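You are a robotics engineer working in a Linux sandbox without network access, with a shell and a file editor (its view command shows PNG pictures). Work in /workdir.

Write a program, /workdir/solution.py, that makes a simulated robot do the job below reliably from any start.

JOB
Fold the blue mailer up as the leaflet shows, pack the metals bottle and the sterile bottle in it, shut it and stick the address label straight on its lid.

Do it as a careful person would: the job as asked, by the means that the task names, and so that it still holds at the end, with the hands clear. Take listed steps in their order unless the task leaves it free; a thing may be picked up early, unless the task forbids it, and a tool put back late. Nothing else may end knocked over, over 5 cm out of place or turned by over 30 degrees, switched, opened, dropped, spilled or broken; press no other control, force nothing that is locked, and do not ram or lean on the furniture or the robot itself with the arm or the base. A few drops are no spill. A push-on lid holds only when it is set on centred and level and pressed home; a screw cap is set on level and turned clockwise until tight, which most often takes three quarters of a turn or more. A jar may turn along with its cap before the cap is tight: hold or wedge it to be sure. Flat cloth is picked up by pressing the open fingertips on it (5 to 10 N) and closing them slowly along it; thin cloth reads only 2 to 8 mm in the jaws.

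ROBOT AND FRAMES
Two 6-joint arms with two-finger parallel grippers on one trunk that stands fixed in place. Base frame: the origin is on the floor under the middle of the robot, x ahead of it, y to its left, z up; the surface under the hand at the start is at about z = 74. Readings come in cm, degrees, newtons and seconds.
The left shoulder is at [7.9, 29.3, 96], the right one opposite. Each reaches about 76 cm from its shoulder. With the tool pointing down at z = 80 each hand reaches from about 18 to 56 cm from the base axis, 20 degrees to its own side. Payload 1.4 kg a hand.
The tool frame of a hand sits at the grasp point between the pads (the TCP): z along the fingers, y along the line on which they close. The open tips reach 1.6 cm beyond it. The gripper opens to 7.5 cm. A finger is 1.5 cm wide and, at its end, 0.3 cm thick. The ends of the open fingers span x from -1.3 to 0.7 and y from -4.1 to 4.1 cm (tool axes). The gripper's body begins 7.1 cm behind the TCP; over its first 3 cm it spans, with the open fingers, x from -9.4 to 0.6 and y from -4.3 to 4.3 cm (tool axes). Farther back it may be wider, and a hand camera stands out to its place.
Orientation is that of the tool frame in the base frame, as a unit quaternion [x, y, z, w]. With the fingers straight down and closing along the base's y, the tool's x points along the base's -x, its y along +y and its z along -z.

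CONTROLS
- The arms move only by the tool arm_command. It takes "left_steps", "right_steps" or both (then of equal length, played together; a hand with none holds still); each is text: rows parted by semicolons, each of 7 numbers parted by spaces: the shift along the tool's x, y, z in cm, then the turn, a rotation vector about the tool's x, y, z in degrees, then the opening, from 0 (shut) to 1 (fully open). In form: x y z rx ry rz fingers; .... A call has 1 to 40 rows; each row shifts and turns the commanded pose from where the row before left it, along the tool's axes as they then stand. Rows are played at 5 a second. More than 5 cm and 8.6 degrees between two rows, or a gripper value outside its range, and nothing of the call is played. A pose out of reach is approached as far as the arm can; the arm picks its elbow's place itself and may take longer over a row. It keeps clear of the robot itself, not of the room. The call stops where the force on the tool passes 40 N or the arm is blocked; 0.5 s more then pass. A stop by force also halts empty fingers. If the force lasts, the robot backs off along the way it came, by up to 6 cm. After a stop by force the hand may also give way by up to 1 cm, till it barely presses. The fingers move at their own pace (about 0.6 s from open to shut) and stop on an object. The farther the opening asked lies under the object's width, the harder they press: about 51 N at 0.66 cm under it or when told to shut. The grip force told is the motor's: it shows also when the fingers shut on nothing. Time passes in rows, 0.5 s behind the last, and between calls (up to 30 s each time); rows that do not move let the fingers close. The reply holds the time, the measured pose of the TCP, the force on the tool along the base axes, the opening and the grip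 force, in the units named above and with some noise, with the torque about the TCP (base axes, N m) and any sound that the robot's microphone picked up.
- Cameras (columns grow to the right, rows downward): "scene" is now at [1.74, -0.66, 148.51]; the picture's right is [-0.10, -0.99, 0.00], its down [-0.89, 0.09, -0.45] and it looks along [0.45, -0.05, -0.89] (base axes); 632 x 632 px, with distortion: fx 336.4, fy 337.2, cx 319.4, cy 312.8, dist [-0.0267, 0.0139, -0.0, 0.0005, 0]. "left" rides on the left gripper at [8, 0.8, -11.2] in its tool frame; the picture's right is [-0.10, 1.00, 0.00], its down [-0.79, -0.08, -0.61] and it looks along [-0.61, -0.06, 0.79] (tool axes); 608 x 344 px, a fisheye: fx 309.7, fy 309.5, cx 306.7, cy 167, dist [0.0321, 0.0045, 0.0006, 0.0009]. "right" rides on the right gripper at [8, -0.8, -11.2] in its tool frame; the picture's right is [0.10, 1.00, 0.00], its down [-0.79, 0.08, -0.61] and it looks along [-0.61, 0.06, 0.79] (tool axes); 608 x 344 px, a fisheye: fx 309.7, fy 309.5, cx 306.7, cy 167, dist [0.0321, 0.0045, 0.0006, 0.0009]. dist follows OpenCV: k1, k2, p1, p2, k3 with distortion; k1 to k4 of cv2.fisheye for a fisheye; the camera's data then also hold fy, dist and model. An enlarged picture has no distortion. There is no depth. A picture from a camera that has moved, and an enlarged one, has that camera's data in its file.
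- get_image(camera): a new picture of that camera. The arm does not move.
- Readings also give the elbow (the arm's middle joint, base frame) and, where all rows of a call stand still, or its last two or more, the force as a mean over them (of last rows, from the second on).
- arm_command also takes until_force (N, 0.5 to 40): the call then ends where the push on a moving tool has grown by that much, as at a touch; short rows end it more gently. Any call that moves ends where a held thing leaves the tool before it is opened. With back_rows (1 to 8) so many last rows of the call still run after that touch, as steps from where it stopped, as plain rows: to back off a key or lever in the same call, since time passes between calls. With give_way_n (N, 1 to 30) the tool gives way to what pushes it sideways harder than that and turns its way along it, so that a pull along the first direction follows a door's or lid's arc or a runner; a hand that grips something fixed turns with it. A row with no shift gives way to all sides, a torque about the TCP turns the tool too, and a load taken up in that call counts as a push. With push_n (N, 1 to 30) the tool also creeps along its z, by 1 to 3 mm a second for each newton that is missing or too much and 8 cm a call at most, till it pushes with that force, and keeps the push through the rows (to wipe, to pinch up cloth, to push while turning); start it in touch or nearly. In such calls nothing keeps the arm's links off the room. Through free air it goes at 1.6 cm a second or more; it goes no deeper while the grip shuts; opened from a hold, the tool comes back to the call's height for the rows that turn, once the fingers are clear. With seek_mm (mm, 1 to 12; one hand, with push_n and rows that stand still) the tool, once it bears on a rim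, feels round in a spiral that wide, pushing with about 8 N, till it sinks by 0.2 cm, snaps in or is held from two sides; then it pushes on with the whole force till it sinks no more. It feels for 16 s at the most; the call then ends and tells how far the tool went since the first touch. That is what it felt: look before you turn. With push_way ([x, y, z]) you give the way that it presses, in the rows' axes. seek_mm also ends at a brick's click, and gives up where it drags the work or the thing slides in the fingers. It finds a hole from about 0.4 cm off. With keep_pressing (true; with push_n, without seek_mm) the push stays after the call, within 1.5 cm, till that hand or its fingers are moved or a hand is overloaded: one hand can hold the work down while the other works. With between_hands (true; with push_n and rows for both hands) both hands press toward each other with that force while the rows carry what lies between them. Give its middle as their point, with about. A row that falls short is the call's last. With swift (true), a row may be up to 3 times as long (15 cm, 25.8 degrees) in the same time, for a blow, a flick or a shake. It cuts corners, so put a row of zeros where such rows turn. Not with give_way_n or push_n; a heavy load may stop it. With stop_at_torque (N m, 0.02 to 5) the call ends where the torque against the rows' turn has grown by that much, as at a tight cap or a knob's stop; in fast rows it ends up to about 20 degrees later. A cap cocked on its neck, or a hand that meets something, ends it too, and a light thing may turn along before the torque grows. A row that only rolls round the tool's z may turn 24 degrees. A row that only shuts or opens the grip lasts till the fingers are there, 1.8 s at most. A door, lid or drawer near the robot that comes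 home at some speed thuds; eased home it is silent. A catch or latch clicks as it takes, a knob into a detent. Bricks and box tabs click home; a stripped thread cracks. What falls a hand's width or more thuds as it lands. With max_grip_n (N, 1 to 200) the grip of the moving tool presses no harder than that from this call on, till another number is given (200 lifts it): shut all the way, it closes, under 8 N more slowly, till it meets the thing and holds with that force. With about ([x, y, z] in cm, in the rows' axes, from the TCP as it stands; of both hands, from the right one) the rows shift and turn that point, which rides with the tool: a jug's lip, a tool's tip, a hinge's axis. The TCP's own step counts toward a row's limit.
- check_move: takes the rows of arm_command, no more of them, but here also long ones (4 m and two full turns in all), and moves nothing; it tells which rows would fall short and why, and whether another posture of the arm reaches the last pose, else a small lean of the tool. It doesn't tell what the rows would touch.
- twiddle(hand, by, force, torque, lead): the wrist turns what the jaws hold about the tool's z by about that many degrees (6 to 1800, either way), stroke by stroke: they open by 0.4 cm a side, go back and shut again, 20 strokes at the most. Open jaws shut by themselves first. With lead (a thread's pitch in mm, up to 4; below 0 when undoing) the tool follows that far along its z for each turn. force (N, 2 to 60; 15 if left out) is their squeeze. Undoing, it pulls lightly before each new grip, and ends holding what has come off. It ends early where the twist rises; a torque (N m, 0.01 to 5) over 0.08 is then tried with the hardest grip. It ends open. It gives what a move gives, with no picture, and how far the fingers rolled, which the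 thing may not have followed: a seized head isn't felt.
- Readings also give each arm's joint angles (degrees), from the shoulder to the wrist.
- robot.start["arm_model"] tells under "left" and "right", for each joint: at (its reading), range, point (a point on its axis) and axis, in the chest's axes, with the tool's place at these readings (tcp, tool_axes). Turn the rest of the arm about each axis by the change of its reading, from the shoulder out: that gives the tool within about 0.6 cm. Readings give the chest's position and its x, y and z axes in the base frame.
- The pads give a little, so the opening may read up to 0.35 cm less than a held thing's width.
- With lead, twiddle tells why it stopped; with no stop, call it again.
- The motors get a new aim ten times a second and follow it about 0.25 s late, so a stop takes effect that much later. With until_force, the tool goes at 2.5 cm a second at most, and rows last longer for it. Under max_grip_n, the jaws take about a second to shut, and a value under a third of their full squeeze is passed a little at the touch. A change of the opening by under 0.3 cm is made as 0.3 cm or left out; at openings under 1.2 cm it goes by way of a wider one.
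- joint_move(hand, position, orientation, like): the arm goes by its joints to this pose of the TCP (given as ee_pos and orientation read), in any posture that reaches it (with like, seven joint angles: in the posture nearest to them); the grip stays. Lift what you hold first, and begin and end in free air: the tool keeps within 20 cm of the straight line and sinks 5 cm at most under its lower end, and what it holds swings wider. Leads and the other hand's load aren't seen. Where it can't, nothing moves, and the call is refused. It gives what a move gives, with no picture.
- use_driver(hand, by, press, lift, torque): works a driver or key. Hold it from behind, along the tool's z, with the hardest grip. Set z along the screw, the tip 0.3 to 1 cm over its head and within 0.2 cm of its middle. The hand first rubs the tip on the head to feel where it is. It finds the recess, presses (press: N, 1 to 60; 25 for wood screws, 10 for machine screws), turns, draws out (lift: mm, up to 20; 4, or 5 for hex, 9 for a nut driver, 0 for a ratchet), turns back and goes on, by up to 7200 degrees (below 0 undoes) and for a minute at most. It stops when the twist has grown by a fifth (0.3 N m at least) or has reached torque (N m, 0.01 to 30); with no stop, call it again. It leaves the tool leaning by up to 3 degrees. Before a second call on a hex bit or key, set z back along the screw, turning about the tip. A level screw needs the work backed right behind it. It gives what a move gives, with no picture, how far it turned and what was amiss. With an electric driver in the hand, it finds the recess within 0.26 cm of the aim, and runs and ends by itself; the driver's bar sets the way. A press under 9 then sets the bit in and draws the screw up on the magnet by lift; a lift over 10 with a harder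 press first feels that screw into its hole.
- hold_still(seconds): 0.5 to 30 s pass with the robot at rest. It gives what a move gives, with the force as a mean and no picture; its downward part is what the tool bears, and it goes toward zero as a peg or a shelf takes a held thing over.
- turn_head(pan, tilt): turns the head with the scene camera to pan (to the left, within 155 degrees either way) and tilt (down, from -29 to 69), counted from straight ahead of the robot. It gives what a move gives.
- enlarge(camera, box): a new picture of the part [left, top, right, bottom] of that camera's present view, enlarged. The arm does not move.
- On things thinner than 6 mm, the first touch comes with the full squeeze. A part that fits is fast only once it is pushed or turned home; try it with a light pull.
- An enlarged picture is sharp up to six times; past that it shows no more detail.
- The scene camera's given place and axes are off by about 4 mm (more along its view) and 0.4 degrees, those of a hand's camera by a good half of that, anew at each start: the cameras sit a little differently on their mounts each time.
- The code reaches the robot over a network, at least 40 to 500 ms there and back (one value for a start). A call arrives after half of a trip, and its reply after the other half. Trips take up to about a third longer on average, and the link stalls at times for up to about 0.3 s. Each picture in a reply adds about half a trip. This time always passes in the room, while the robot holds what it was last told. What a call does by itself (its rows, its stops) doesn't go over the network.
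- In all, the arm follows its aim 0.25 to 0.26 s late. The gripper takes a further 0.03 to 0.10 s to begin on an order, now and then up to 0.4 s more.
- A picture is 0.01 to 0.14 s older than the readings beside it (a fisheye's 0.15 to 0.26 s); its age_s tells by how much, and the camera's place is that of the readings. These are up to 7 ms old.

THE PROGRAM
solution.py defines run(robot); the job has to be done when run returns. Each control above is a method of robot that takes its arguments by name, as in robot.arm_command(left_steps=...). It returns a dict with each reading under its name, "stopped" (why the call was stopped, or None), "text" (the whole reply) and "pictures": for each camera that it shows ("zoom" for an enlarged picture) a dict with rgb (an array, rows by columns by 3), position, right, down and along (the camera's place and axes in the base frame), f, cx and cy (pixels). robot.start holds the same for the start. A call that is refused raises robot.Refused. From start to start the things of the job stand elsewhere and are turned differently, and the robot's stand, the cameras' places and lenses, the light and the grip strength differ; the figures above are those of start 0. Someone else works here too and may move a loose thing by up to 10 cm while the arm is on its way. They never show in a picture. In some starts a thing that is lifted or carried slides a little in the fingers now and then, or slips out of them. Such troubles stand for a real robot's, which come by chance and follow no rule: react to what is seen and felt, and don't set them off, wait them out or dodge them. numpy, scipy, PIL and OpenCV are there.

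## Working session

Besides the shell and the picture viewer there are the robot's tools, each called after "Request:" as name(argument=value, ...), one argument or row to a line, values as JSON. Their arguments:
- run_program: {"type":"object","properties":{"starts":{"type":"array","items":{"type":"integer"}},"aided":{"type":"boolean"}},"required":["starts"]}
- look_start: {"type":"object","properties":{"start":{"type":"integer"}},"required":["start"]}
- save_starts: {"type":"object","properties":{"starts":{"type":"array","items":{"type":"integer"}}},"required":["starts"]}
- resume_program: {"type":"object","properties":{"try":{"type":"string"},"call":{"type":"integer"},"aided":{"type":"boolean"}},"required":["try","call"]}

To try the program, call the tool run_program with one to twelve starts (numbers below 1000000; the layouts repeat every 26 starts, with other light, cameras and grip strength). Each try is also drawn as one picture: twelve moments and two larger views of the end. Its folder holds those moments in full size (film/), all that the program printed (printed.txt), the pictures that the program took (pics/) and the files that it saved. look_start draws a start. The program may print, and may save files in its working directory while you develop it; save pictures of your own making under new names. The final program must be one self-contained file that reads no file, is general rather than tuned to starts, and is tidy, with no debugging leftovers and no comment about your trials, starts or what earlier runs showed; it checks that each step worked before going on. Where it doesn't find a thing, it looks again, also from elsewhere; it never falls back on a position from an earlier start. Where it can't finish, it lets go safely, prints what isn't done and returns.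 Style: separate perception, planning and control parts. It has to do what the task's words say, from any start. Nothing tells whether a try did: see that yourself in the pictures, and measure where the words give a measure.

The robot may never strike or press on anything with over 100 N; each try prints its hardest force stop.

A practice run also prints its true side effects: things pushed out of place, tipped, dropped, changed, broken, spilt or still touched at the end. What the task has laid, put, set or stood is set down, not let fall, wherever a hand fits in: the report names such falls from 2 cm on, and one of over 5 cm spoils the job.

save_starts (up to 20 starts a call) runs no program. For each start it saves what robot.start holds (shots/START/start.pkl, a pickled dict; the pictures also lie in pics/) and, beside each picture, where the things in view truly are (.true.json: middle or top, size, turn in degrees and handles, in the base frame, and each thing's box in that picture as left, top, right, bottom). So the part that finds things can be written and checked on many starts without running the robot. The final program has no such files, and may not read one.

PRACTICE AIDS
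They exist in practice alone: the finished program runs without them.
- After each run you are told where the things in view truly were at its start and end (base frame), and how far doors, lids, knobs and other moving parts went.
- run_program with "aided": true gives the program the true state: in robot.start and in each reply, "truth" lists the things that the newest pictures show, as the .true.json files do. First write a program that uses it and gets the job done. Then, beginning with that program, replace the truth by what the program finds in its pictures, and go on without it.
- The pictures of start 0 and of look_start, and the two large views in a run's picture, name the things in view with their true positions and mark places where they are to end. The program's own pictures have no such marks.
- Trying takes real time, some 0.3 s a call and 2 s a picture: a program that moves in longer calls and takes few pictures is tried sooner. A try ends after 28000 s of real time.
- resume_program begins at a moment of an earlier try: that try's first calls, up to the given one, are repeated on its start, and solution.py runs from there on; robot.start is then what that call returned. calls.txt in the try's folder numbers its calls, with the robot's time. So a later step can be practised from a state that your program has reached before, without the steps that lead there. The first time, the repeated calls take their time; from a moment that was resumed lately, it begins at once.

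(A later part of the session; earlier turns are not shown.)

```bash
cd /workdir && sed -n 1,350p p/30_planning.py
```

```text
# ======================================================================================================
# Planning
# ======================================================================================================

def standoff(axes, normal):
    """How far the middle of shut fingertips is from a plane that their corner touches."""
    return 0.6 * abs(axes[:, 0] @ normal) + 0.22 * abs(axes[:, 1] @ normal)


def across(hand, inward, forward=28.0):
    """Tool axes with the jaws' faces parallel to the side creases, leaning back from the lid."""
    return rot(Y, SIDE[hand] * inward) @ attitude(hand, 0, forward)


def by_finger(frame, place, axes, gap, toward, push=(0, 0, 0)):
    """An aim that puts one of the two fingertips, the one that lies farther along toward, at a place."""
    spread = axes[:, 1] * np.sign(axes[:, 1] @ toward)
    return frame.aim(place - spread * gap / 2, axes, gap, push)


def shifted(frame, hand, aim, shifts):
    """The aim at some shifts (u, v, w), with u counted toward the hand's own side."""
    return [aim.but(frame.way(SIDE[hand] * u, v, w)) for u, v, w in shifts]


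def rest_aim(hand, mailer):
    """A place beside and above the mailer where a hand waits."""
    return Frame(39, mailer.origin[1], FACING).aim((SIDE[hand] * 26, -6, 17), attitude(hand, 20, 10, 30))


def park_aim(hand, out=0.0):
    """A place where a hand hides nothing in the middle of the table from the head camera."""
    return Frame(25, 0, FACING).aim((SIDE[hand] * (40 + out), 0, 24 + out / 2), attitude(hand), JAW)


def sighting_aims(chain, hand, blank, balls):
    """Places over the blank, with attitudes like those of the work, from which the hand camera sees its outline."""
    keys = [(12, -5, 8, 40, 30, 35), (5, -6, 7, 28, 24, 88), (3, -1, 8, 10, 0, 90), (8, 4, 9, 0, -5, 15), (-6, 0, 8, 10, 28, 0),
            (4, 0, 7, 0, 30, -10), (10, 0, 7, 62, 20, 0), (8, 9, 8, 55, -8, 0), (10, 5, 8, 45, 40, -45)]
    frame = Frame(max(38.5, blank.origin[0]), blank.origin[1], FACING)
    for u, v, w, *lean in keys:
        aims = (within_reach(chain, frame.aim((SIDE[hand] * u, v, w + rise), attitude(hand, *lean), JAW)) for rise in (0, 3, 6))
        yield from itertools.islice((aim for aim in aims if clearance(chain, hand, aim, balls) > 3.5), 1)


# ---- Reach and room ----

HAND_CORNERS = np.array([(x, y, z) for x in (-9.4, 0.6) for y in (-4.5, 4.5) for z in (-8.7, -12)] + [(8, 0, -12.8)])
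SPARE = 5.0


def room(chain, aim):
    """By how many degrees the arm keeps from its limits at an aim; under SPARE where the hand would meet the trunk."""
    corners = aim.tip + HAND_CORNERS @ aim.axes.T
    from_trunk = np.maximum(corners[:, 0] - 21, corners[:, 2] - 89).min()
    return min(SPARE + 4 * from_trunk, chain.closed_form(aim.tcp, aim.axes)[1])


LEANS = sorted([(pitch, 0, 0) for pitch in range(-24, 49, 2)]
               + [lean for lean in itertools.product((-16, -8, 0, 8, 16, 24), (-12, -6, 0, 6, 12), (-10, -5, 0, 5, 10)) if any(lean[1:])],
               key=lambda lean: np.linalg.norm(np.multiply(lean, (1, 1.3, 1.3))))


def within_reach(chain, aim):
    """The aim, leaned about the fingertips as little as keeps the arm from its limits."""
    pitch = unit(np.cross(aim.tip - chain.points[0], Z))
    about = np.column_stack([pitch, np.cross(Z, pitch), Z])
    for lean in LEANS:
        leaned = Aim(aim.tip, turn_of(about @ lean) @ aim.axes, aim.gap, aim.push, aim.twist)
        if room(chain, leaned) >= SPARE:
            return leaned
    raise Trouble(f'{aim.tip.round()} is out of reach')


def swing(chain, start, end):
    """Aims along a straight line on which the tool turns as it would in a move by the joints."""
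    a, b = (chain.closed_form(aim.tcp, aim.axes)[0] for aim in (start, end))
    count = int(max(np.abs(b - a)[3:].max() / 15, np.linalg.norm(end.tip - start.tip) / 3.4)) + 1
    straight = np.abs(b - a)[3:].max() < 50
    between = [start.toward(end, part) if straight else
               Aim(start.tip + part * (end.tip - start.tip), chain.pose(a + part * (b - a))[1], start.toward(end, part).gap)
               for part in np.arange(1, count) / count]
    return between + [end]


def arm_balls(chain, aim, hand):
    """Balls (x, y, z, radius) that cover the forearm, the wrist, the gripper's motor and its camera."""
    _, _, joints, axes = chain.links(chain.closed_form(aim.tcp, aim.axes)[0])
    camera = np.array([8, -0.8 * SIDE[hand], -12.8])
    on_tool = [(-4.4, 0, -14, 3.6), (-4.4, 0, -16.6, 3.6), (-4.4, 0, -19, 3.6), (*camera, 2.1), (5, 0, -13.9, 1), (2, 0, -15, 1)]
    balls = [(*(aim.tip + aim.axes @ ball[:3]), ball[3]) for ball in np.array(on_tool)]
    wrist = np.array(balls[1][:3])
    out = axes[4] * np.sign(np.cross(axes[4], wrist - joints[3]) @ np.cross(Z, wrist - joints[0]))
    balls += [(*(wrist + out * length), 3.4) for length in (2.7, 5.5)]
    balls += [(*(wrist + part * (joints[3] - wrist)), 3.6) for part in (0.33, 0.67, 1)]
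    return np.array(balls + [(*(joints[3] + part * (joints[2] - joints[3])), 4) for part in np.arange(1, 9) / 8])


def gripper_points(aim):
    outline = [(x, y * (4.5 if depth > 8 else aim.gap / 2 + 0.25 * depth), -depth)
               for depth in (0, 3, 6, 8.7, 12) for y in (-1, 1) for x in np.linspace(0.6, max(-9.4, -0.6 - 0.93 * depth), 3)]
    return aim.tip + np.array(outline) @ aim.axes.T


def clearance(chain, hand, aim, balls):
    """How far a hand and its forearm keep from some balls."""
    if not len(balls):
        return np.inf
    points, radii = balls[:, :3], balls[:, 3]
    x, y, z = ((points - aim.tip) @ aim.axes).T
    half_width = np.minimum(4.5, aim.gap / 2 + np.maximum(0.22 - 0.177 * z, -0.41 - 0.387 * z) + 4.5 * (z < -8.7))
    gripper = np.max([x - 0.6, (0.93 * z - 0.6 - x) * 0.73, -9.4 - x, abs(y) - half_width, z, -12 - z], 0)
    arm = arm_balls(chain, aim, hand)
    return min((gripper - radii).min(), (cdist(arm[:, :3], points) - radii - arm[:, 3:]).min())


def distance(points, balls):
    return (cdist(points, balls[:, :3]) - balls[:, 3]).min(initial=np.inf)


def bottle_balls(bottle):
    return bottle.balls(grid([0], (-1.8, 0, 1.8), [1.5]), 2.1)


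def card_balls(mailer, above=0.0):
    points = mailer.cloud()
    points = points[points[:, 2] >= TABLE + above]
    return np.c_[points, np.zeros(len(points))]


class Bench:
    """The table's near edge, and what stands on the table besides the mailer."""

    def __init__(self):
        self.edge, self.leaflet, self.feeder, self.bottles = 20.0, np.zeros((0, 3)), None, {}

    def fixed(self):
        """Balls that cover the things which have to stay where they are."""
        balls = [np.c_[self.leaflet + (1.2 + 0.3 * w, 0, w), np.full(len(self.leaflet), 1.2)] for w in (0, 4, 8, 12, 16, 20)]
        if self.feeder is not None:
            balls.append(self.feeder.balls(grid(np.linspace(-4.8, 4.8, 5), np.linspace(-0.2, 9, 5), (0, 3.2, 6.3)), 1.4))
        return np.vstack(balls)

    def loose(self, without=None):
        return np.vstack([np.zeros((0, 4))] + [bottle_balls(bottle) for name, bottle in self.bottles.items() if name != without])

    def balls(self, without=None):
        return np.vstack([self.fixed(), self.loose(without)])


class Surroundings:
    """What one arm has to keep clear of: the table, the other arm and some balls."""

    def __init__(self, chain, hand, other_chain, other_aim, balls):
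        self.chain, self.hand = chain, hand
        gripper = gripper_points(other_aim)
        self.balls = np.vstack([balls, np.c_[gripper, np.zeros(len(gripper))],
                                arm_balls(other_chain, other_aim, OTHER[hand]) + (0, 0, 0, 2)])

    def clearance(self, aim):
        if room(self.chain, aim) < 0:
            return -5.0
        arm = arm_balls(self.chain, aim, self.hand)
        lowest = min((arm[:, 2] - arm[:, 3]).min(), gripper_points(aim)[:, 2].min())
        return min(lowest - TABLE, clearance(self.chain, self.hand, aim, self.balls))

    def route(self, start, end, wanted=2.5):
        """Aims for a short way from start to end that keeps clear; near its ends it only has to gain room."""
        side, chain = SIDE[self.hand], self.chain
        shifts = np.array([(0, 0, 0), (0, 0, 6), (0, -5, 6), (7, 0, 4), (7, -5, 8), (0, -8, 11), (0, 0, 14), (13, -5, 12),
                           (13, 3, 6), (6, -8, 18)]) * (side, 1, 1) @ rot(Z, -90).T
        limits = [(aim.tip, min(wanted, self.clearance(aim)) - 0.3) for aim in (start, end)]

        def lack(aims):
            worst = 0.0
            for aim in aims:
                need = min(wanted, *(least + 0.2 * np.linalg.norm(aim.tip - tip) for tip, least in limits))
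                worst = max(worst, need - self.clearance(aim))
            return worst

        def stations(aim):
            found = []
            for shift in [*shifts, -8 * aim.axes[:, 2]]:
                try:
                    station = within_reach(chain, aim.but(shift))
                except Trouble:
                    continue
                found.append((station, lack(swing(chain, aim, station)), np.linalg.norm(shift)))
            return found

        pairs = sorted(itertools.product(stations(start), stations(end)),
                       key=lambda pair: 30 * max(pair[0][1], pair[1][1]) + pair[0][2] + pair[1][2]
                       + np.linalg.norm(pair[0][0].tip - pair[1][0].tip))
        best = (np.inf, None)
        for (a, lack_a, _), (b, lack_b, _) in pairs:
            if max(lack_a, lack_b) < best[0]:
                middle = swing(chain, a, b)
                worst = max(lack_a, lack_b, lack(middle))
                if worst < best[0]:
                    best = (worst, [a, *middle, end])
                if worst <= 0:
                    break
        return best[1], best[0]


def best_place(chains, mailer, bench, needs, from_edge=6.0, ample=9.0):
    """Where the mailer is best moved to for a step, and what that costs.

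    Needs holds each hand's aims in that step; ample is the room that the arms should have there.
    """
    card, fixed, loose = mailer.cloud()[::3], bench.fixed(), bench.loose()

    def shift_cost(shift):
        ahead = mailer.origin[0] + shift[0] - bench.edge
        return ((4 + 0.2 * np.linalg.norm(shift)) * shift.any() + 30 * max(0, from_edge - ahead) + 1.5 * max(0, 8 - ahead)
                + 10 * max(0, 1.5 - distance(card + shift, fixed)) + 3 * (distance(card + shift, loose) < 1.5))

    def cost(shift, total, limit):
        for hand, aims in needs.items():
            aims = [aim.but(shift, push=aim.push) for aim in aims]
            total += max(0, ample - min(room(chains[hand], aim) for aim in aims)) ** 2 / 10
            total += sum(max(0, -aim.push[2] - chains[hand].most_press(aim)) for aim in aims if aim.push[2] < -15)
            if total < limit:
                total += 6 * max(0, 2 - min(clearance(chains[hand], hand, aim, fixed) for aim in aims)) ** 1.5
        return total

    shifts = np.vstack([np.zeros(3), grid(np.arange(30, 50), np.arange(-14, 23, 2), [TABLE]) - mailer.origin])
    least, best = np.inf, None
    for first, shift in sorted(((shift_cost(shift), shift) for shift in shifts), key=lambda pair: pair[0]):
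        total = cost(shift, first, least) if first < least else first
        if total < least:
            least, best = total, shift
    return mailer.moved(*(mailer.origin + best)[:2], mailer.yaw), least


# ---- Sliding the mailer ----

MIDDLE = np.array([0, 4.0, 0])
PRESS_SPOTS = np.array([spot for spot in grid(np.arange(-18, 19, 3), np.arange(-8, 25, 3))
                        if (panel_at(spot + grid((-1.4, 0, 1.4), (-1.4, 0, 1.4))) >= 0).all()])


def in_the_way(chains, bottle, card, needs):
    """Whether a bottle is too near to some points of card, or to the aims that the hands need."""
    balls = bottle_balls(bottle)
    return distance(card, balls) < 1.0 or any(clearance(chains[hand], hand, aim, balls) < 1.5
                                              for hand, aims in needs.items() for aim in aims)


def dragging(aims, press):
    """Aims for fingertips that press on card and drag it along, with the force that this takes."""
    return [aim.but(push=0.5 * press * (aim.tip - before.tip) / max(0.3, np.linalg.norm(aim.tip - before.tip)) - press * Z)
            for before, aim in zip(aims, aims[1:])]


def straight_path(start, middle, turn):
    """Poses of the mailer on a straight slide that takes its middle to a point and turns it about that."""
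    first = start.world(MIDDLE)
    count = int(max(np.linalg.norm(middle - first) / 2, abs(turn) / 8)) + 1
    return [start.moved(*(first + part * (middle - first) - rot(Z, start.yaw + part * turn) @ MIDDLE)[:2], start.yaw + part * turn)
            for part in np.linspace(0, 1, count + 1)]


def turning_path(start, goal, bench):
    """Poses of the flat blank on a short way to a goal that keeps it on the table and clear of what stands there."""
    rim = np.c_[np.vstack([points[::4] for points in SCATTER.values()]), np.zeros(sum(len(p[::4]) for p in SCATTER.values()))]
    fixed, loose = bench.fixed(), bench.loose()
    fixed = fixed[fixed[:, 2] < TABLE + 1]
    end, turn = goal.world(MIDDLE), wrap(goal.yaw - start.yaw)
    turns = [turn] + [turn - np.copysign(360, turn)] * bool(abs(turn) > 110)
    paths = [straight_path(start, end, turn) for turn in turns]
    for turn, via, share in itertools.product(turns, grid(range(34, 55, 4), range(-6, 23, 4), [TABLE]), (0, 0.5, 1)):
        first = straight_path(start, via, share * turn)
        paths.append(first + straight_path(first[-1], end, (1 - share) * turn)[1:])

    def cost(path):
        cards = [pose.world(rim) for pose in path]
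        return len(path) + 3 * (distance(np.vstack(cards[::2]), loose) < 1.5) + sum(
            3 * max(0, 1.5 - distance(card, fixed)) + 2 * max(0, bench.edge + 10 - pose.world(MIDDLE)[0])
            for pose, card in zip(path, cards))

    least, best = np.inf, None
    for path in sorted(paths, key=len):
        total = cost(path) if len(path) < least else np.inf
        if total < least:
            least, best = total, path
    return best


def turning_stroke(chains, path, bench):
    """Aims with which a fingertip of each hand, pressed on the flat blank, takes it farthest along a path."""
    places = np.array([pose.world(np.c_[PRESS_SPOTS, np.full(len(PRESS_SPOTS), CARD + 0.35)]) for pose in path])
    axes, fixed = {hand: rot(Z, FACING) @ attitude(hand, 22, 15, 60) for hand in HANDS}, bench.fixed()

    def steps(hand, tips):
        def fits(aim):
            return (aim.tip[0] > bench.edge + 1.5 and room(chains[hand], aim) > 8
                    and clearance(chains[hand], hand, aim, fixed) > 1)
        return len(list(itertools.takewhile(fits, (Aim(tip, axes[hand], 0) for tip in tips))))

    left, right = (np.array([steps(hand, tips) for tips in places.transpose(1, 0, 2)]) for hand in HANDS)
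    abreast = np.cumprod(places[:, :, None, 1] - places[:, None, :, 1] > 12, axis=0).sum(0)
    span = cdist(PRESS_SPOTS, PRESS_SPOTS)
    counts = np.minimum(np.minimum(left[:, None], right), abreast) * (span > 17)
    pair = np.unravel_index((counts - abs(span - 24) / 20).argmax(), counts.shape)
    if counts[pair] < 2:
        raise Trouble('the hands cannot get at the blank to turn it')
    return {hand: [Aim(tip, axes[hand], 0) for tip in places[:counts[pair], spot]] for hand, spot in zip(HANDS, pair)}


PIN_APPROACH = [(0, -3, 10), (0, -0.5, 4), (0, 0, 1)]
OPEN_APPROACH = [(4, -1, 11), (0, 0, 1)]


def base_pin(mailer, hand, out=4.6, gap=5.5, lean=0.0):
    """Fingertips standing on the base, clear of raised walls."""
    axes = across(hand, lean)
    return mailer.aim((SIDE[hand] * out, -0.5, CARD + standoff(axes, Z)), axes, gap)


def at_side_wall(mailer, hand, off=0.0, force=0.0):
    """Shut fingers so far off the outside of a side wall, or pressing on it."""
    return mailer.aim((SIDE[hand] * (9.9 + off), 0, 2.4), across(hand, 25, 20), 0, -SIDE[hand] * force * X)


def on_front_wall(mailer, hand, gap=0.0, tilt=0.0):
    """Jaws astride the front wall; a tilt lifts the mailer's far end, about the crease on the hand's own side."""
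    pivot, turn = SIDE[hand] * 9.58 * X, rot(Y, SIDE[hand] * tilt)
    return mailer.aim(pivot + turn @ ((SIDE[hand] * 4.5, -5.3, 2.7) - pivot), turn @ attitude(hand, 28, 0, 90), gap)


def towing_hand(chains, path, balls):
    """The hand that best takes the mailer along a path by its front wall."""
    def ease(hand):
        aims = [on_front_wall(pose, hand) for pose in path]
        return min(min(room(chains[hand], aim), 6 * clearance(chains[hand], hand, aim, balls)) for aim in aims)
    angles = path[0].angles
    return max(HANDS, key=lambda hand: ease(hand) - 20 * (angles[hand + ' outer'] > 30 and angles[hand + ' top'] < 80))


def sliding_stroke(path):
    """Aims with which fingertips, pressed on the base, take the mailer along a path."""
    if abs(path[-1].yaw - path[0].yaw) < 1:
        hand = 'left' if path[0].origin[1] + path[-1].origin[1] > 0 else 'right'
        return {hand: [base_pin(pose.moved(*pose.origin[:2], path[0].yaw), hand, 0, 2) for pose in path]}
    return {hand: [base_pin(pose, hand, 6.0, 0, 13) for pose in path] for hand in HANDS}
```

```bash
cd /workdir && sed -n 350,624p p/30_planning.py
```

```text
def flat_pin(u, v, gap, lean, heading=0.0):
    """Gives the function that stands two fingertips on a flat panel; u is counted toward the hand's own side."""
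    def pin(mailer, hand):
        axes = rot(Z, -SIDE[hand] * heading) @ attitude(hand, lean, 0, 90)
        return mailer.aim((SIDE[hand] * u, v, CARD + standoff(axes, Z)), axes, gap)
    return pin


# ---- Folding ----

def rest_after(angle):
    """The angle to which a crease springs back after it was bent so far."""
    return max(0.0, 0.55 * angle - 3.7)


SHUT_FINGERS = np.array([(x, side * (0.22 + 0.177 * depth), -depth) for depth in np.arange(0, 3.01, 0.05)
                         for x in (0.6, -0.6 - 0.93 * depth) for side in (-1, 1)])


def behind_panel(state, name, spot, axes):
    """Where shut fingertips are, level with a flat spot of a panel, when the fingers touch it from outside."""
    _, _, away, outline = PANELS[name]
    turn = state.frame(name)[0]
    points = SHUT_FINGERS @ axes.T @ turn
    under = points[:, :2] @ away <= max(0.1, *(np.array(outline) - spot) @ away)
    return state.on(name, *spot, -CARD / 2 - points[under, 2].max())


def crease_stiffness(name):
    """N cm for each degree; it goes with the crease's length."""
    _, crease, away, outline = PANELS[name]
    points = np.array(outline)
    on_crease = points[np.abs((points - crease) @ away) < 0.05]
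    return 0.013 * np.ptp(on_crease @ (away[1], away[0]))


def crease_torque(name, angle, rest):
    """N cm that bend a crease on to an angle from its rest."""
    return crease_stiffness(name) * max(0, min(angle - rest, angle - rest_after(angle)))


@dataclasses.dataclass
class Fold:
    """How shut fingers push a panel round its crease while the other hand, at its pin, holds the mailer down.

    Each key holds the panel's angle, the flat place (u, v) that is touched, and the tool's attitude. Before and after
    are shifts from the first and the last aim. Each u is counted toward the pushing hand's own side.
    """

    panel: str
    keys: list
    before: list
    after: list
    pin: object = base_pin
    force: float = 24
    lead: int = 3
    speed: float = 1.2

    def name(self, hand):
        return self.panel if self.panel in PANELS else f'{hand} {self.panel}'

    def in_reach(self, chain, mailer, hand):
        """This fold, with the least change of each key's attitude that keeps the arm from its limits."""
        changes = sorted(itertools.product((0, -8, 8, -16), range(-15, 31, 5), (0, -15, 15)),
                         key=lambda change: np.linalg.norm(np.multiply(change, (1, 1, 0.6))))
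        name, keys = self.name(hand), []
        for angle, u, v, *lean in self.keys:
            place = mailer.folded({name: angle}).on(name, SIDE[hand] * u, v, -0.6)
            change = max(changes, key=lambda c: min(8, room(chain, mailer.aim(place, attitude(hand, *np.add(lean, c))))))
            keys.append((angle, u, v, *np.add(lean, change)))
        return dataclasses.replace(self, keys=keys)

    def aims(self, mailer, hand):
        """Aims that lead to the panel, push it round, let it come back gently, and lead away."""
        name, keys = self.name(hand), np.array(self.keys, float)
        _, crease, away, _ = PANELS[name]
        now, last = mailer.angles[name], keys[-1, 0]

        def aim(angle, strain, binding=0.0):
            u, v, *lean = [np.interp(angle, keys[:, 0], column) for column in keys[:, 1:].T]
            state, axes, spot = mailer.folded({name: angle}), attitude(hand, *lean), np.array([SIDE[hand] * u, v])
            place = behind_panel(state, name, spot, axes)
            place[2] = max(place[2], standoff(axes, Z) + 0.35)
            torque = crease_stiffness(name) * max(0, strain) + binding * (name in ('front', 'back'))
            return mailer.aim(place, axes, 0, torque / ((spot - crease) @ away) * state.normal(name))

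        rest = max(rest_after(last), now)
        forth = [aim(a, min(a - now, a - rest_after(a)), np.interp(a, (126, 148), (0, 18)))
                 for a in np.r_[np.arange(min(keys[0, 0], now - 3), last - 2, 6), last]]
        back = [aim(a, 0.7 * (a - rest)) for a in np.arange(last - 6, min(rest - 8, last - 7), -6)]
        return shifted(mailer, hand, forth[0], self.before), forth, back, shifted(mailer, hand, back[-1], self.after)

    def needs(self, mailer, hand):
        before, forth, _, after = self.aims(mailer.resting_on('base'), hand)
        return {hand: [before[-1], *forth[::5], forth[-1], after[-1]],
                OTHER[hand]: [self.pin(mailer, OTHER[hand]).but(push=-self.force * Z)]}


BACK_UP = Fold('back', [(8, 11.3, 16, 55, 15, 0), (30, 10, 15.5, 55, 10, 0), (50, 8, 14.5, 55, 0, 0), (80, 7, 12, 58, -10, 0),
                        (108, 6.5, 10.5, 55, -10, 0)],
               [(4, 0, 8), (4, 0, 0)], [(2, 1, -0.5), (10, 1, 0)], flat_pin(1, -2.3, 4.5, 38, 20), 20, 2, 1)
FRONT_OVER = Fold('front', [(8, 5.5, -10.1, 20, 25, 90), (45, 5.5, -9.6, 25, 25, 90), (72, 5.5, -9.2, 30, 24, 88),
                            (96, 5.5, -8.5, 32, 18, 85), (130, 5.5, -8.5, 35, 5, 80), (164, 5.5, -8.9, 35, 0, 75)],
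                  [(0, -1.8, 9), (0, -1.8, 1), (0, -1.8, 0)], [(0, -1.5, 0), (3, -1.5, 8)], flat_pin(3, 2.2, 4, 35), 20, 2, 0.8)
BACK_OVER = Fold('back', [(44, 7.5, 14.5, 55, 0, 0), (80, 6.5, 13, 58, -10, 0), (110, 6.5, 11.5, 55, -10, 0),
                          (134, 6.5, 9.6, 50, -10, 0), (154, 6.5, 9.2, 45, -10, 0)],
                 [(8, 0, 8), (8, 0, 0)], [(2, 1, 0), (11, 1, 3)], flat_pin(16.2, 0, 7.5, 38), 30, 2, 1)
BACK_EAR = Fold('back ear', [(-38, 13.4, 7.2, 50, 10, 0), (0, 13, 7.2, 50, 5, 0), (35, 13, 7.2, 50, 5, -15),
                             (70, 13, 7.2, 50, 20, -30), (105, 13, 7.2, 50, 40, -45), (150, 13, 7.2, 42, 50, -60)],
                [(7, 0, 10), (4, 0, 2)], [(3, 0, 2), (8, 0, 9)])
FRONT_EAR = Fold('front ear', [(-50, 13, -7.4, 20, 25, 50), (0, 13, -7.4, 25, 30, 45), (35, 13, -7.4, 32, 32, 45),
                               (70, 13, -7.4, 40, 30, 35), (105, 13, -7.4, 45, 22, 40), (150, 13, -7.5, 46, 8, 58)],
                 [(0, -3, 10), (-0.5, -2.2, 0.5)], [(3, 0, 2), (8, 0, 9)])
TUCK = Fold('tuck', [(-30, 3.5, 23.7, 55, -10, 0), (40, 3.5, 23.7, 55, -10, 0), (80, 3.5, 23.5, 52, -5, 0), (119, 3.5, 23.2, 48, 7, 0)],
            [(4, 2, 5), (0, 0, 0)], [(4, 1, 5)], lead=4)


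FRONT_ON_TABLE = 11.9


class Prising:
    """Lifts the edge of a flat flap: one finger stands just behind its crease, the other takes the edge up."""

    def __init__(self, mailer, hand, flap):
        side = SIDE[hand]
        self.mailer, self.hand = mailer, hand
        crease, self.outward, self.width, self.upright, behind, squeeze, self.press, self.grip = {
            'front': ((side * 2.8, -5.3, 0), -Y, 5.0, attitude(hand, 10, 0, 90), 1.4, 0.5, 26, 16),
            'back': ((side * 11.0, 5.3, 0), Y, 4.8, attitude(hand, 0, 0, 90), 1.4, 0.5, 24, 14),
            'back ear': ((side * 9.35, 7.3, 0), side * X, 4.95, attitude(hand, 0, 20, 0), 1.2, 0.7, 20, 12),
        }[flap]
        self.foot = crease - behind * self.outward + Z * (CARD + standoff(self.upright, Z))
        self.span, self.shut = self.width + behind, self.width - squeeze

    def aim(self, tilt, spread=0.0, height=0.0, press=0.0, gap=None, load=0.5):
        """Spread is the room between the edge and the outer finger; load is that finger's share of the press."""
        lift, span = rot(np.cross(self.outward, Z), tilt), self.span + spread
        aim = self.mailer.aim(self.foot + height * Z + lift @ self.outward * span / 2, lift @ self.upright,
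                              span if gap is None else gap, -press * Z)
        aim.twist = np.cross(self.mailer.axes @ lift @ self.outward * span * (load - 0.5), aim.push)
        return aim

    def needs(self, top):
        return {self.hand: [self.aim(-1, 0.6), self.aim(top / 2), self.aim(top)]}


class SideWall:
    """Rolls one side wall over its ears and locks it, with the hand of that side.

    The other hand holds the mailer by its front wall, and tilts it to let the fingers under the flat flap.
    """

    TILT = 9

    def __init__(self, mailer, hand):
        self.mailer, self.hand, self.side = mailer, hand, SIDE[hand]

    def _leading(self, keys):
        """Each key holds the place (u, v, w) of the finger that leads the flap, the lean, the gap and the push."""
        return [by_finger(self.mailer, (self.side * u, v, w), across(self.hand, lean, np.interp(lean, (0, 68), (28, 22))), gap,
                          -self.side * X, (-self.side * inward, 0, up)) for u, v, w, lean, gap, inward, up in keys]

    def wedge(self):
        """Shut fingers go under the flap and push the outer wall up against the ears."""
        keys = [(23, 1.4, 0, 0), (17.2, 1.3, 0, 0), (16.2, 1.3, 0.6, 0.4), (15.2, 1.3, 0.8, 0.6), (14.3, 1.5, 1.5, 1.5),
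                (13.5, 2, 1.5, 1.5), (12.6, 2.6, 1, 1), (11.6, 3.3, 1.2, 0.7), (10.7, 3.8, 1.4, 0.3)]
        return self._leading([(u, 0.5, w, 58, 0, inward, up) for u, w, inward, up in keys])

    def roll(self):
        """The leading finger bears close to the two top creases and draws away from them, so that both get bent."""
        return self._leading([(14, 0.5, 6.9, 56, 4.5, 0, 0), (10.6, 0.3, 6.5, 56, 3, 1, 0), (9.5, 0, 6.6, 56, 3.4, 2, 0),
                              (8.5, -0.3, 6.7, 56, 3.8, 3, -1), (7.6, -0.6, 6.3, 56, 4.2, 2, -2), (7, -1, 5.2, 42, 3.9, 2, -3),
                              (7, -1, 3.7, 26, 3.35, 1, -3), (7.6, -1, 2.6, 13, 2.45, 1, -3), (8.4, -1, 2, -3, 1.6, 0.5, -3)])

    def rocked(self, lean, twist=0.0):
        """Shut jaws on the doubled wall. Leaned out they draw the inner wall up; leaned in they draw its tabs down."""
        axes = across(self.hand, lean)
        aim = self.mailer.aim(np.array([self.side * 9.3, -1.7, 3.3]) + 1.5 * axes[:, 2], axes, 0, -12 * Z)
        aim.twist = self.mailer.way(0, self.side * twist, 0)
        return aim

    def needs(self):
        other = OTHER[self.hand]
        return {self.hand: self.wedge()[::3] + self.roll()[::2] + [self.rocked(-18)],
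                other: [on_front_wall(self.mailer, other, 0, tilt) for tilt in (0, self.TILT)]}


def astride_lid(mailer, hand, out, before, gap, push=(0, 0, 0)):
    """Jaws that come from the side; the front fingertip is so far out from the wing's crease and before the lid."""
    lean = mailer.angles['back'] + mailer.angles['lid'] - 90
    place = mailer.on('lid', SIDE[hand] * (8.76 + out), 14.7, before)
    axes = rot(X, lean) @ attitude(hand, np.interp(out, (-1, 2), (72, 62)), 0, 90)
    return by_finger(mailer, place, axes, gap, -Y, push)


def wing_wrap(mailer, hand, radius=2.4):
    """Aims on which the front finger takes a wing round its crease till the jaws could pinch it to the lid."""
    aims = [astride_lid(mailer, hand, 2.4, -behind, 5.5) for behind in (3.4, 2.7, 2, 1.4, 0.7)]
    for angle in range(0, 141, 14):
        normal = mailer.folded({hand + ' wing': angle}).normal(hand + ' wing')
        force = crease_torque(hand + ' wing', angle, 0) / radius
        gap = np.interp(angle, (100, 140), (5.5, 2.6))
        aims.append(astride_lid(mailer, hand, radius * cos(angle), radius * sin(angle), gap, force * normal))
    return aims


def lid_flap_needs(mailer, hand):
    """The aims for the two wings, and for the tuck flap if this hand folds it."""
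    needs = {each: [astride_lid(mailer, each, 8, 3, 6), *wing_wrap(mailer, each)[::5]] for each in HANDS}
    return needs | {hand: needs[hand] + TUCK.needs(mailer, hand)[hand]}


def side_view(mailer, hand):
    """A place from which the hand's camera looks along the lid's crease."""
    return mailer.aim((SIDE[hand] * 22, 0, 17), attitude(hand, 54, 0, 90), JAW)


BACKSTOP_APPROACH = [(8, 3, 3), (0, 1, 1.2), (0, 0, 1)]


def backstop(mailer, hand):
    """Open jaws flat against the back wall, with the lower fingertip standing on the table."""
    return by_finger(mailer, (SIDE[hand] * 3.5, 6.0, 0.25), attitude(hand, 60), 5, -Z)


class Shutting:
    """One finger leads the tuck flap in behind the front wall; the other follows on the lid and presses it home."""

    ALONG = 4.3
    LEAN = 30

    def __init__(self, mailer, hand):
        self.mailer, self.hand, self.u = mailer, hand, -SIDE[hand] * self.ALONG
        lid, tuck = mailer.angles['lid'] + mailer.angles['back'] - 90, mailer.angles['tuck']
        keys = [(20, tuck + 6), (42, tuck + 14), (48, 85), (50, 102), (52, 114), (60, 114), (67, 114), (73, 114)]
        self.keys = np.array([(lid, tuck), *np.maximum(keys, (lid + 2, tuck + 6))])

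    def _state(self, lid, tuck):
        return self.mailer.folded({'lid': lid + 90 - self.mailer.angles['back'], 'tuck': tuck})

    def _leading(self, lid, tuck, off=0.0):
        """The front finger is so far off the tuck flap, or pushes on it as both creases need; the rear one keeps off the lid."""
        state = self._state(lid, tuck)
        front, normal = state.on('tuck', self.u, 23.8, -0.3 - off), state.normal('lid')
        levers = [np.cross(X, front - state.on(name, *PANELS[name][1]))[1:] for name in ('lid', 'tuck')]
        torques = [crease_torque(name, state.angles[name], self.mailer.angles[name]) for name in ('lid', 'tuck')]
        tilt = max(np.interp(lid, (0, 45), (20, 5)), lid + tuck - 162)
        rear = state.on('lid', self.u, 16, -np.interp(lid, (55, 70), (1.5, 0.4)))
        gap = np.clip((rear - front) @ normal / (rot(X, tilt) @ Y @ normal), 5, 6.5)
        return by_finger(self.mailer, front, attitude(self.hand, self.LEAN, tilt, 90), gap, -Y, (0, *np.linalg.solve(levers, torques)))

    def approach(self):
        near = self._leading(*self.keys[0], 2)
        return [near.but(3 * Z), near]

    def leading(self):
        """Stretches of aims that bend the tuck flap ahead of the lid, so that its edge comes down behind the front wall."""
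        return [[self._leading(*key) for key in np.linspace(a, b, 4)[1:]] for a, b in zip(self.keys, self.keys[1:])]

    def pressing(self):
        """The rear finger takes the lid over before the front one leaves the tuck flap."""
        keys = [(76, 15, 5.1, 2, 4), (79, 6, 6.2, 0, 5), (85, 2, 7.5, 0, 6), (90, 0, 7.5, 0, 7), (91, 0, 7.5, 0, 10)]
        return [by_finger(self.mailer, self._state(lid, 90).on('lid', self.u, 16, -0.4), attitude(self.hand, self.LEAN, tilt, 90),
                          gap, Y, (0, back, -down)) for lid, tilt, gap, back, down in keys]

    def needs(self):
        other = OTHER[self.hand]
        stop = backstop(self.mailer, other)
        return {self.hand: self.approach() + [aims[-1] for aims in self.leading()[1::2]] + self.pressing()[-1:],
                other: [stop, *shifted(self.mailer, other, stop, [(5, 2, 2)])]}


# ---- Bottles and label ----
```

```bash
cd /workdir && cat p/40_control.py p/45_scene.py
```

```text
# ======================================================================================================
# Control
# ======================================================================================================

class Stopped(Trouble):
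    """The robot stopped a move; the hands that moved no longer press."""


class Arm:
    """One arm: where it truly is, where it is aimed, and the commands that take it there.

    The joints are soft and stick, so each is commanded beyond its goal by its dead band, in the way that it
    moves, and further by the angle that makes the wanted push. The dead band grows with the joint's load.
    """

    BAND_PER_LOAD = np.array([.12, .12, .12, .5, .8, .8])
    TRIM_LIMIT = np.array([1.2, 1.5, 1.5, 5, 5, 3])

    def __init__(self, start, hand):
        self.hand, self.chain, self.errors = hand, Chain(start, hand), Errors()
        self.bands = {1: np.array([.45, .1, .12, .5, .65, .75]), -1: -np.array([.45, .48, .4, .7, .88, .82])}
        self.lessons = {1: np.ones(6), -1: np.ones(6)}
        self.sense, self.travel, self.band, self.trim, self.torque = np.zeros((5, 6))
        self.read(start)
        self.command, self.goal, self.sent = self.q.copy(), self.q.copy(), self.reading
        self.aim = self.actual.but(gap=min(JAW, self.gap))

    def read(self, reply):
        def value(name):
            return reply[f'{self.hand}_{name}']

        self.reading = np.array(value('ee_pos')), Rotation.from_quat(value('orientation')).as_matrix()
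        self.q = self.chain.solve(*self.reading, np.array(value('joint angles'))[Chain.USED])[0]
        self.gap, self.grip, self.force = value('opening'), value('finger_force'), np.array(value('wrist_force'))

    def slack(self, q, sense):
        return self.errors.slack(self.chain.load(q) - self.torque, sense)

    @property
    def actual(self):
        p, r = self.chain.pose(self.q + self.slack(self.q, self.sense))
        return Aim(p + TIP * r[:, 2] + self.errors.base, r, self.gap)

    def believe(self, errors):
        self.errors = errors
        self.aim = self.actual.but(gap=self.aim.gap)
        self.goal = self.q.copy()

    def commands(self, way):
        """The pose to command for each aim of a way."""
        poses, turned_at = [], self.goal if self.trim.any() else self.q
        self.travel = np.zeros(6)
        for aim in way:
            _, axes, jac = self.chain.jacobian(self.goal)
            self.torque = jac.T @ np.r_[aim.push, aim.twist + np.cross(TIP * axes[:, 2], aim.push)] / 100
            slack = self.slack(self.goal, self.sense / 2)
            self.goal = self.chain.solve(aim.tcp - self.errors.base, aim.axes, self.goal + slack)[0] - slack
            step = self.goal - turned_at
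            moves = np.abs(step) > 0.06
            sense = np.where(moves, np.sign(step), self.sense)
            self.travel = self.travel * (sense == self.sense) + np.abs(step) * moves
            self.sense, turned_at = sense, np.where(moves, self.goal, turned_at)
            self.band = (self.bands[1] * (sense > 0) + self.bands[-1] * (sense < 0)
                         + sense * self.BAND_PER_LOAD * np.abs(self.chain.load(self.goal) - self.torque))
            lead = self.band - self.errors.backlash * sense / 2 + self.trim + np.degrees(self.torque / Chain.STIFFNESS)
            command = self.goal + lead / max(1, np.linalg.norm(jac[:3] @ np.radians(lead)) / Chain.MOST_LEAD)
            self.command = np.clip(command, self.chain.limits[:, 0] + 0.3, self.chain.limits[:, 1] - 0.3)
            poses.append((*self.chain.pose(self.command), aim.gap))
        self.aim = way[-1]
        return poses

    def learn_bands(self, q_before):
        """After a move through free air, the lag of each joint that moved is its dead band."""
        moved = (self.travel > 0.8) & (np.abs(self.q - q_before) > 0.5)
        for sense, band in self.bands.items():
            taught = moved & (self.sense == sense)
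            self.lessons[sense] = np.minimum(self.lessons[sense] + taught, 8)
            band += np.clip(self.command - self.q - self.band, -0.6, 0.6) * taught / self.lessons[sense]

    def take_up_lag(self, gain=0.8):
        """Adds what the joints lag behind their goal to the commands that follow."""
        lag = self.goal - self.errors.backlash * self.sense / 2 - self.q
        self.trim = np.clip(self.trim + gain * lag, -self.TRIM_LIMIT, self.TRIM_LIMIT)

    def lost_track(self):
        return np.abs(self.command - self.q - self.band).max() > 3.0

    def way(self, aims, speed, turn, rows):
        """One aim a row from the present aim through the given ones, easing out at the end."""
        way, last = [self.aim], self.aim
        for aim in aims:
            aim = within_reach(self.chain, aim.with_gap(last.gap) if aim.gap is None else aim)
            count = rows or int(np.ceil(max(np.linalg.norm(aim.tcp - last.tcp) / speed,
                                            np.linalg.norm(rotvec_of(last.axes.T @ aim.axes)) / turn,
                                            np.linalg.norm(aim.push - last.push) / 4, 1) - 1e-6))
            way += [last.toward(aim, (i + 1) / count) for i in range(count)]
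            last = aim
        before = Aim(way[-2].tip, way[-2].axes, last.gap, last.push, last.twist)
        size = max(np.linalg.norm(last.tcp - before.tcp) / 0.35, np.linalg.norm(rotvec_of(before.axes.T @ last.axes)))
        parts = (.5, .8, .93) if size > 3 else (.6, .88) if size > 1.5 else ()
        return way[1:-1] + [before.toward(last, part) for part in parts] + [last]


class Body:
    """The robot's two arms and cameras."""

    FULL_GRIP = 200

    def __init__(self, robot):
        self.robot = robot
        self.arms = {hand: Arm(robot.start, hand) for hand in HANDS}
        self.reply = robot.start
        self.head_error = np.zeros(6)
        self.head_picture = None
        self.clicks = 0

    def call(self, control, **arguments):
        self.reply = getattr(self.robot, control)(**arguments)
        self.clicks += sum(line.count('click') for line in self.reply['text'].splitlines() if line.startswith('heard'))
        if 'left_ee_pos' in self.reply:
            for arm in self.arms.values():
                arm.read(self.reply)
        return self.reply

    def turn_head(self, pan, tilt):
        self.call('turn_head', pan=pan, tilt=tilt)
        return self.overview()

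    def overview(self):
        self.head_picture = self.call('get_image', camera='scene')['pictures']['scene']
        return View(self.head_picture, self.head_error)

    def zoom(self, centre, half):
        """An enlarged picture of the head camera that shows so many cm to each side of a point."""
        whole = View(self.head_picture, self.head_error)
        size = np.array(whole.rgb.shape[1::-1])
        side = min(size.min(), int(2 * half * whole.focal[0] / ((centre - whole.pose[0]) @ whole.pose[1][:, 2])))
        corner = np.clip(whole.project(centre) - side / 2, 0, size - side).astype(int)
        reply = self.call('enlarge', camera='scene', box=[*corner.tolist(), *(corner + side).tolist()])
        return View(reply['pictures']['zoom'], self.head_error)

    def hand_view(self, hand):
        """A picture of a hand's camera, placed where the arm's errors say that it truly is."""
        self.call('hold_still', seconds=0.5)
        view, arm = View(self.call('get_image', camera=hand)['pictures'][hand]), self.arms[hand]
        view.pose = Sighting(view, arm).camera(arm.errors)
        return view

    def move(self, aims, speed=2.0, turn=5.0, rows=None, grip=FULL_GRIP, free=False, trimmed=False, holding=False):
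        """Takes each hand through its aims; speed and turn are per row."""
        before = {hand: self.arms[hand].q.copy() for hand in aims}
        for hand in aims:
            self.arms[hand].trim *= trimmed
        poses = {hand: self.arms[hand].commands(self.arms[hand].way(way if isinstance(way, list) else [way],
                                                                    speed, turn, rows))
                 for hand, way in aims.items()}
        self._play(poses, grip, holding)
        if free:
            for hand in aims:
                arm = self.arms[hand]
                if arm.lost_track():
                    self.reset(hand)
                else:
                    arm.learn_bands(before[hand])

    def reach(self, hand, aims, **options):
        """Takes a hand through aims against a load, and presses on while it lags behind the last."""
        arm = self.arms[hand]
        for way in (aims, aims[-1:] * 2, aims[-1:] * 2):
            self.move({hand: way}, trimmed=True, **options)
            arm.take_up_lag(0.6)
            if np.linalg.norm(arm.actual.tip - arm.aim.tip) < 0.6:
                break

    def follow(self, hand, aims, lead=2, **options):
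        """Takes a hand along aims against a load, never aiming far ahead of where it has got to.

        Gives the number of the aim that was reached.
        """
        arm, reached, aimed = self.arms[hand], 0, -1
        tips = np.array([aim.tip for aim in aims])
        for _ in range(len(aims) // lead + 6):
            aimed, first = min(max(aimed, reached + lead), len(aims) - 1), max(aimed, reached - 1) + 1
            self.move({hand: aims[min(first, aimed):aimed + 1]}, trimmed=True, **options)
            reached = int(np.linalg.norm(tips - arm.actual.tip, axis=1).argmin())
            if reached == len(aims) - 1:
                break
            if reached > aimed + 2:
                arm.trim *= 0
            else:
                arm.take_up_lag()
        return reached

    def reset(self, hand):
        """Commands the arm's present pose outright, so that the robot's aim is known again."""
        arm = self.arms[hand]
        pose = arm.reading
        try:
            self.call('joint_move', hand=hand, position=pose[0].tolist(),
                      orientation=Rotation.from_matrix(pose[1]).as_quat().tolist())
        except self.robot.Refused:
            pose = arm.chain.pose(arm.q + arm.band)
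        arm.sent, arm.command = pose, arm.chain.solve(*pose, arm.q)[0]
        arm.believe(arm.errors)

    def _in_step(self, poses):
        """The hands' poses as lists of equal length, with steps that are too long divided."""
        rows, last = {hand: [] for hand in poses}, {hand: self.arms[hand].sent for hand in poses}
        for i in range(max(map(len, poses.values()))):
            goal = {hand: way[min(i, len(way) - 1)] for hand, way in poses.items()}
            turn = {hand: rotvec_of(last[hand][1].T @ goal[hand][1]) for hand in poses}
            count = 1 + int(max(max(np.linalg.norm(goal[hand][0] - last[hand][0]) / 4.8,
                                    np.linalg.norm(turn[hand]) / 8.3) for hand in poses))
            for hand in poses:
                (p, r), (end, _, gap) = last[hand][:2], goal[hand]
                rows[hand] += [(p + (end - p) * k / count, r @ turn_of(turn[hand] * k / count), gap)
                               for k in range(1, count + 1)]
            last = goal
        return rows

    def _play(self, poses, grip, holding):
        """Plays the poses. The robot also stops where mere card slips out of the jaws; from there the move goes on."""
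        while any(poses.values()):
            rows, steps = self._in_step(poses), {}
            for hand, way in rows.items():
                arm, text = self.arms[hand], []
                for p, r, gap in way[:40]:
                    at, axes = arm.sent
                    numbers = [*axes.T @ (p - at), *rotvec_of(axes.T @ r), np.clip(gap / JAW, 0, 1)]
                    text.append(' '.join(f'{number:.4f}' for number in numbers))
                    arm.sent = p, r
                steps[hand + '_steps'] = ';'.join(text)
            stopped, played = self.call('arm_command', max_grip_n=grip, **steps)['stopped'], 40
            if stopped and (holding or 'left the tool' not in stopped):
                self._take_stop(rows)
                raise Stopped(stopped)
            if stopped:
                played = min(int(stopped.split()[3]), len(way) - 1)
                rows |= {hand: [(*arm.sent, arm.aim.gap)] * len(way) for hand, arm in self.arms.items() if hand not in rows}
                for arm in self.arms.values():
                    arm.sent = arm.reading
            poses = {hand: way[played:] for hand, way in rows.items()}

    def _take_stop(self, moved):
        """After a stop both arms are aimed where they are; a hand that held the work down presses again."""
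        pushes = {hand: arm.aim.push for hand, arm in self.arms.items() if hand not in moved}
        for arm in self.arms.values():
            arm.sent, arm.command = arm.reading, arm.q.copy()
            arm.believe(arm.errors)
        for hand, push in pushes.items():
            if push.any():
                self.move({hand: self.arms[hand].aim.but(push=push)})


class Scene:
    """What the cameras have told of the mailer and of the things round it."""

    def __init__(self, body):
        self.body, self.mailer, self.bench = body, Mailer(42, 0, FACING), Bench()
        self.other_blue, self.locked = np.zeros((0, 3)), set()

    def finder(self, view):
        return MailerFinder(view, self.other_blue)

    def close_up(self):
        cloud = self.mailer.cloud()
        return self.body.zoom((cloud.min(0) + cloud.max(0)) / 2, 27)

    def look(self, ranges=None, guesses=({},)):
        """Brings the mailer up to date; ranges gives the angles that creases may have, and guesses their likely ones."""
        finder, guesses = self.finder(self.close_up()), [self.mailer.folded(angles) for angles in guesses]
        if 5 < self.mailer.angles['base'] + self.mailer.angles['back'] < 35:
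            guesses = [guess.resting_on(name) for guess in guesses for name in ('base', 'back')]
        self.mailer, overlap = max((finder.fit(guess, ranges or {}, self.locked) for guess in guesses), key=lambda fit: fit[1])
        return overlap

    def label_near(self, guess, height, slope=0.0):
        return fit_label(self.body.zoom(guess.world(height * Z), 12), guess, height, slope)

    def has_moved(self):
        return self.finder(self.close_up()).stray(self.mailer) > 0.1

    def check_unmoved(self):
        if self.has_moved():
            raise Trouble('the mailer is no longer where it was')

    def find(self, view, name):
        """Looks for a thing in a wide view, and then closely at each place where it may be; tells whether it was found."""
        if name == 'mailer':
            self.mailer = self.finder(view).search(self.mailer, 35, 180)
            return self.look() > 0.85
        if name == 'label':
            fits = (self.label_near(guess, FEEDER_TOP) for guess in spot_labels(view, self.bench.edge))
        else:
            fits = (fit_bottle(self.body.zoom(guess.origin, 12), name, guess) for guess in spot_bottles(view, name))
        found = next(filter(None, itertools.islice(fits, 3)), None)
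        if found and name == 'label':
            self.bench.feeder = found
        elif found:
            self.bench.bottles[name] = found
        return bool(found)

    def survey_bench(self, view):
        self.bench.edge = table_edge(view)
        self.bench.leaflet, self.other_blue = find_leaflet(view)

    def calibrate_head(self):
        view = self.close_up()
        self.body.head_error = fit_head(view, self.mailer)
        view.pose = view.corrected(self.body.head_error)
        self.mailer = self.finder(view).refine(self.mailer, {})
```

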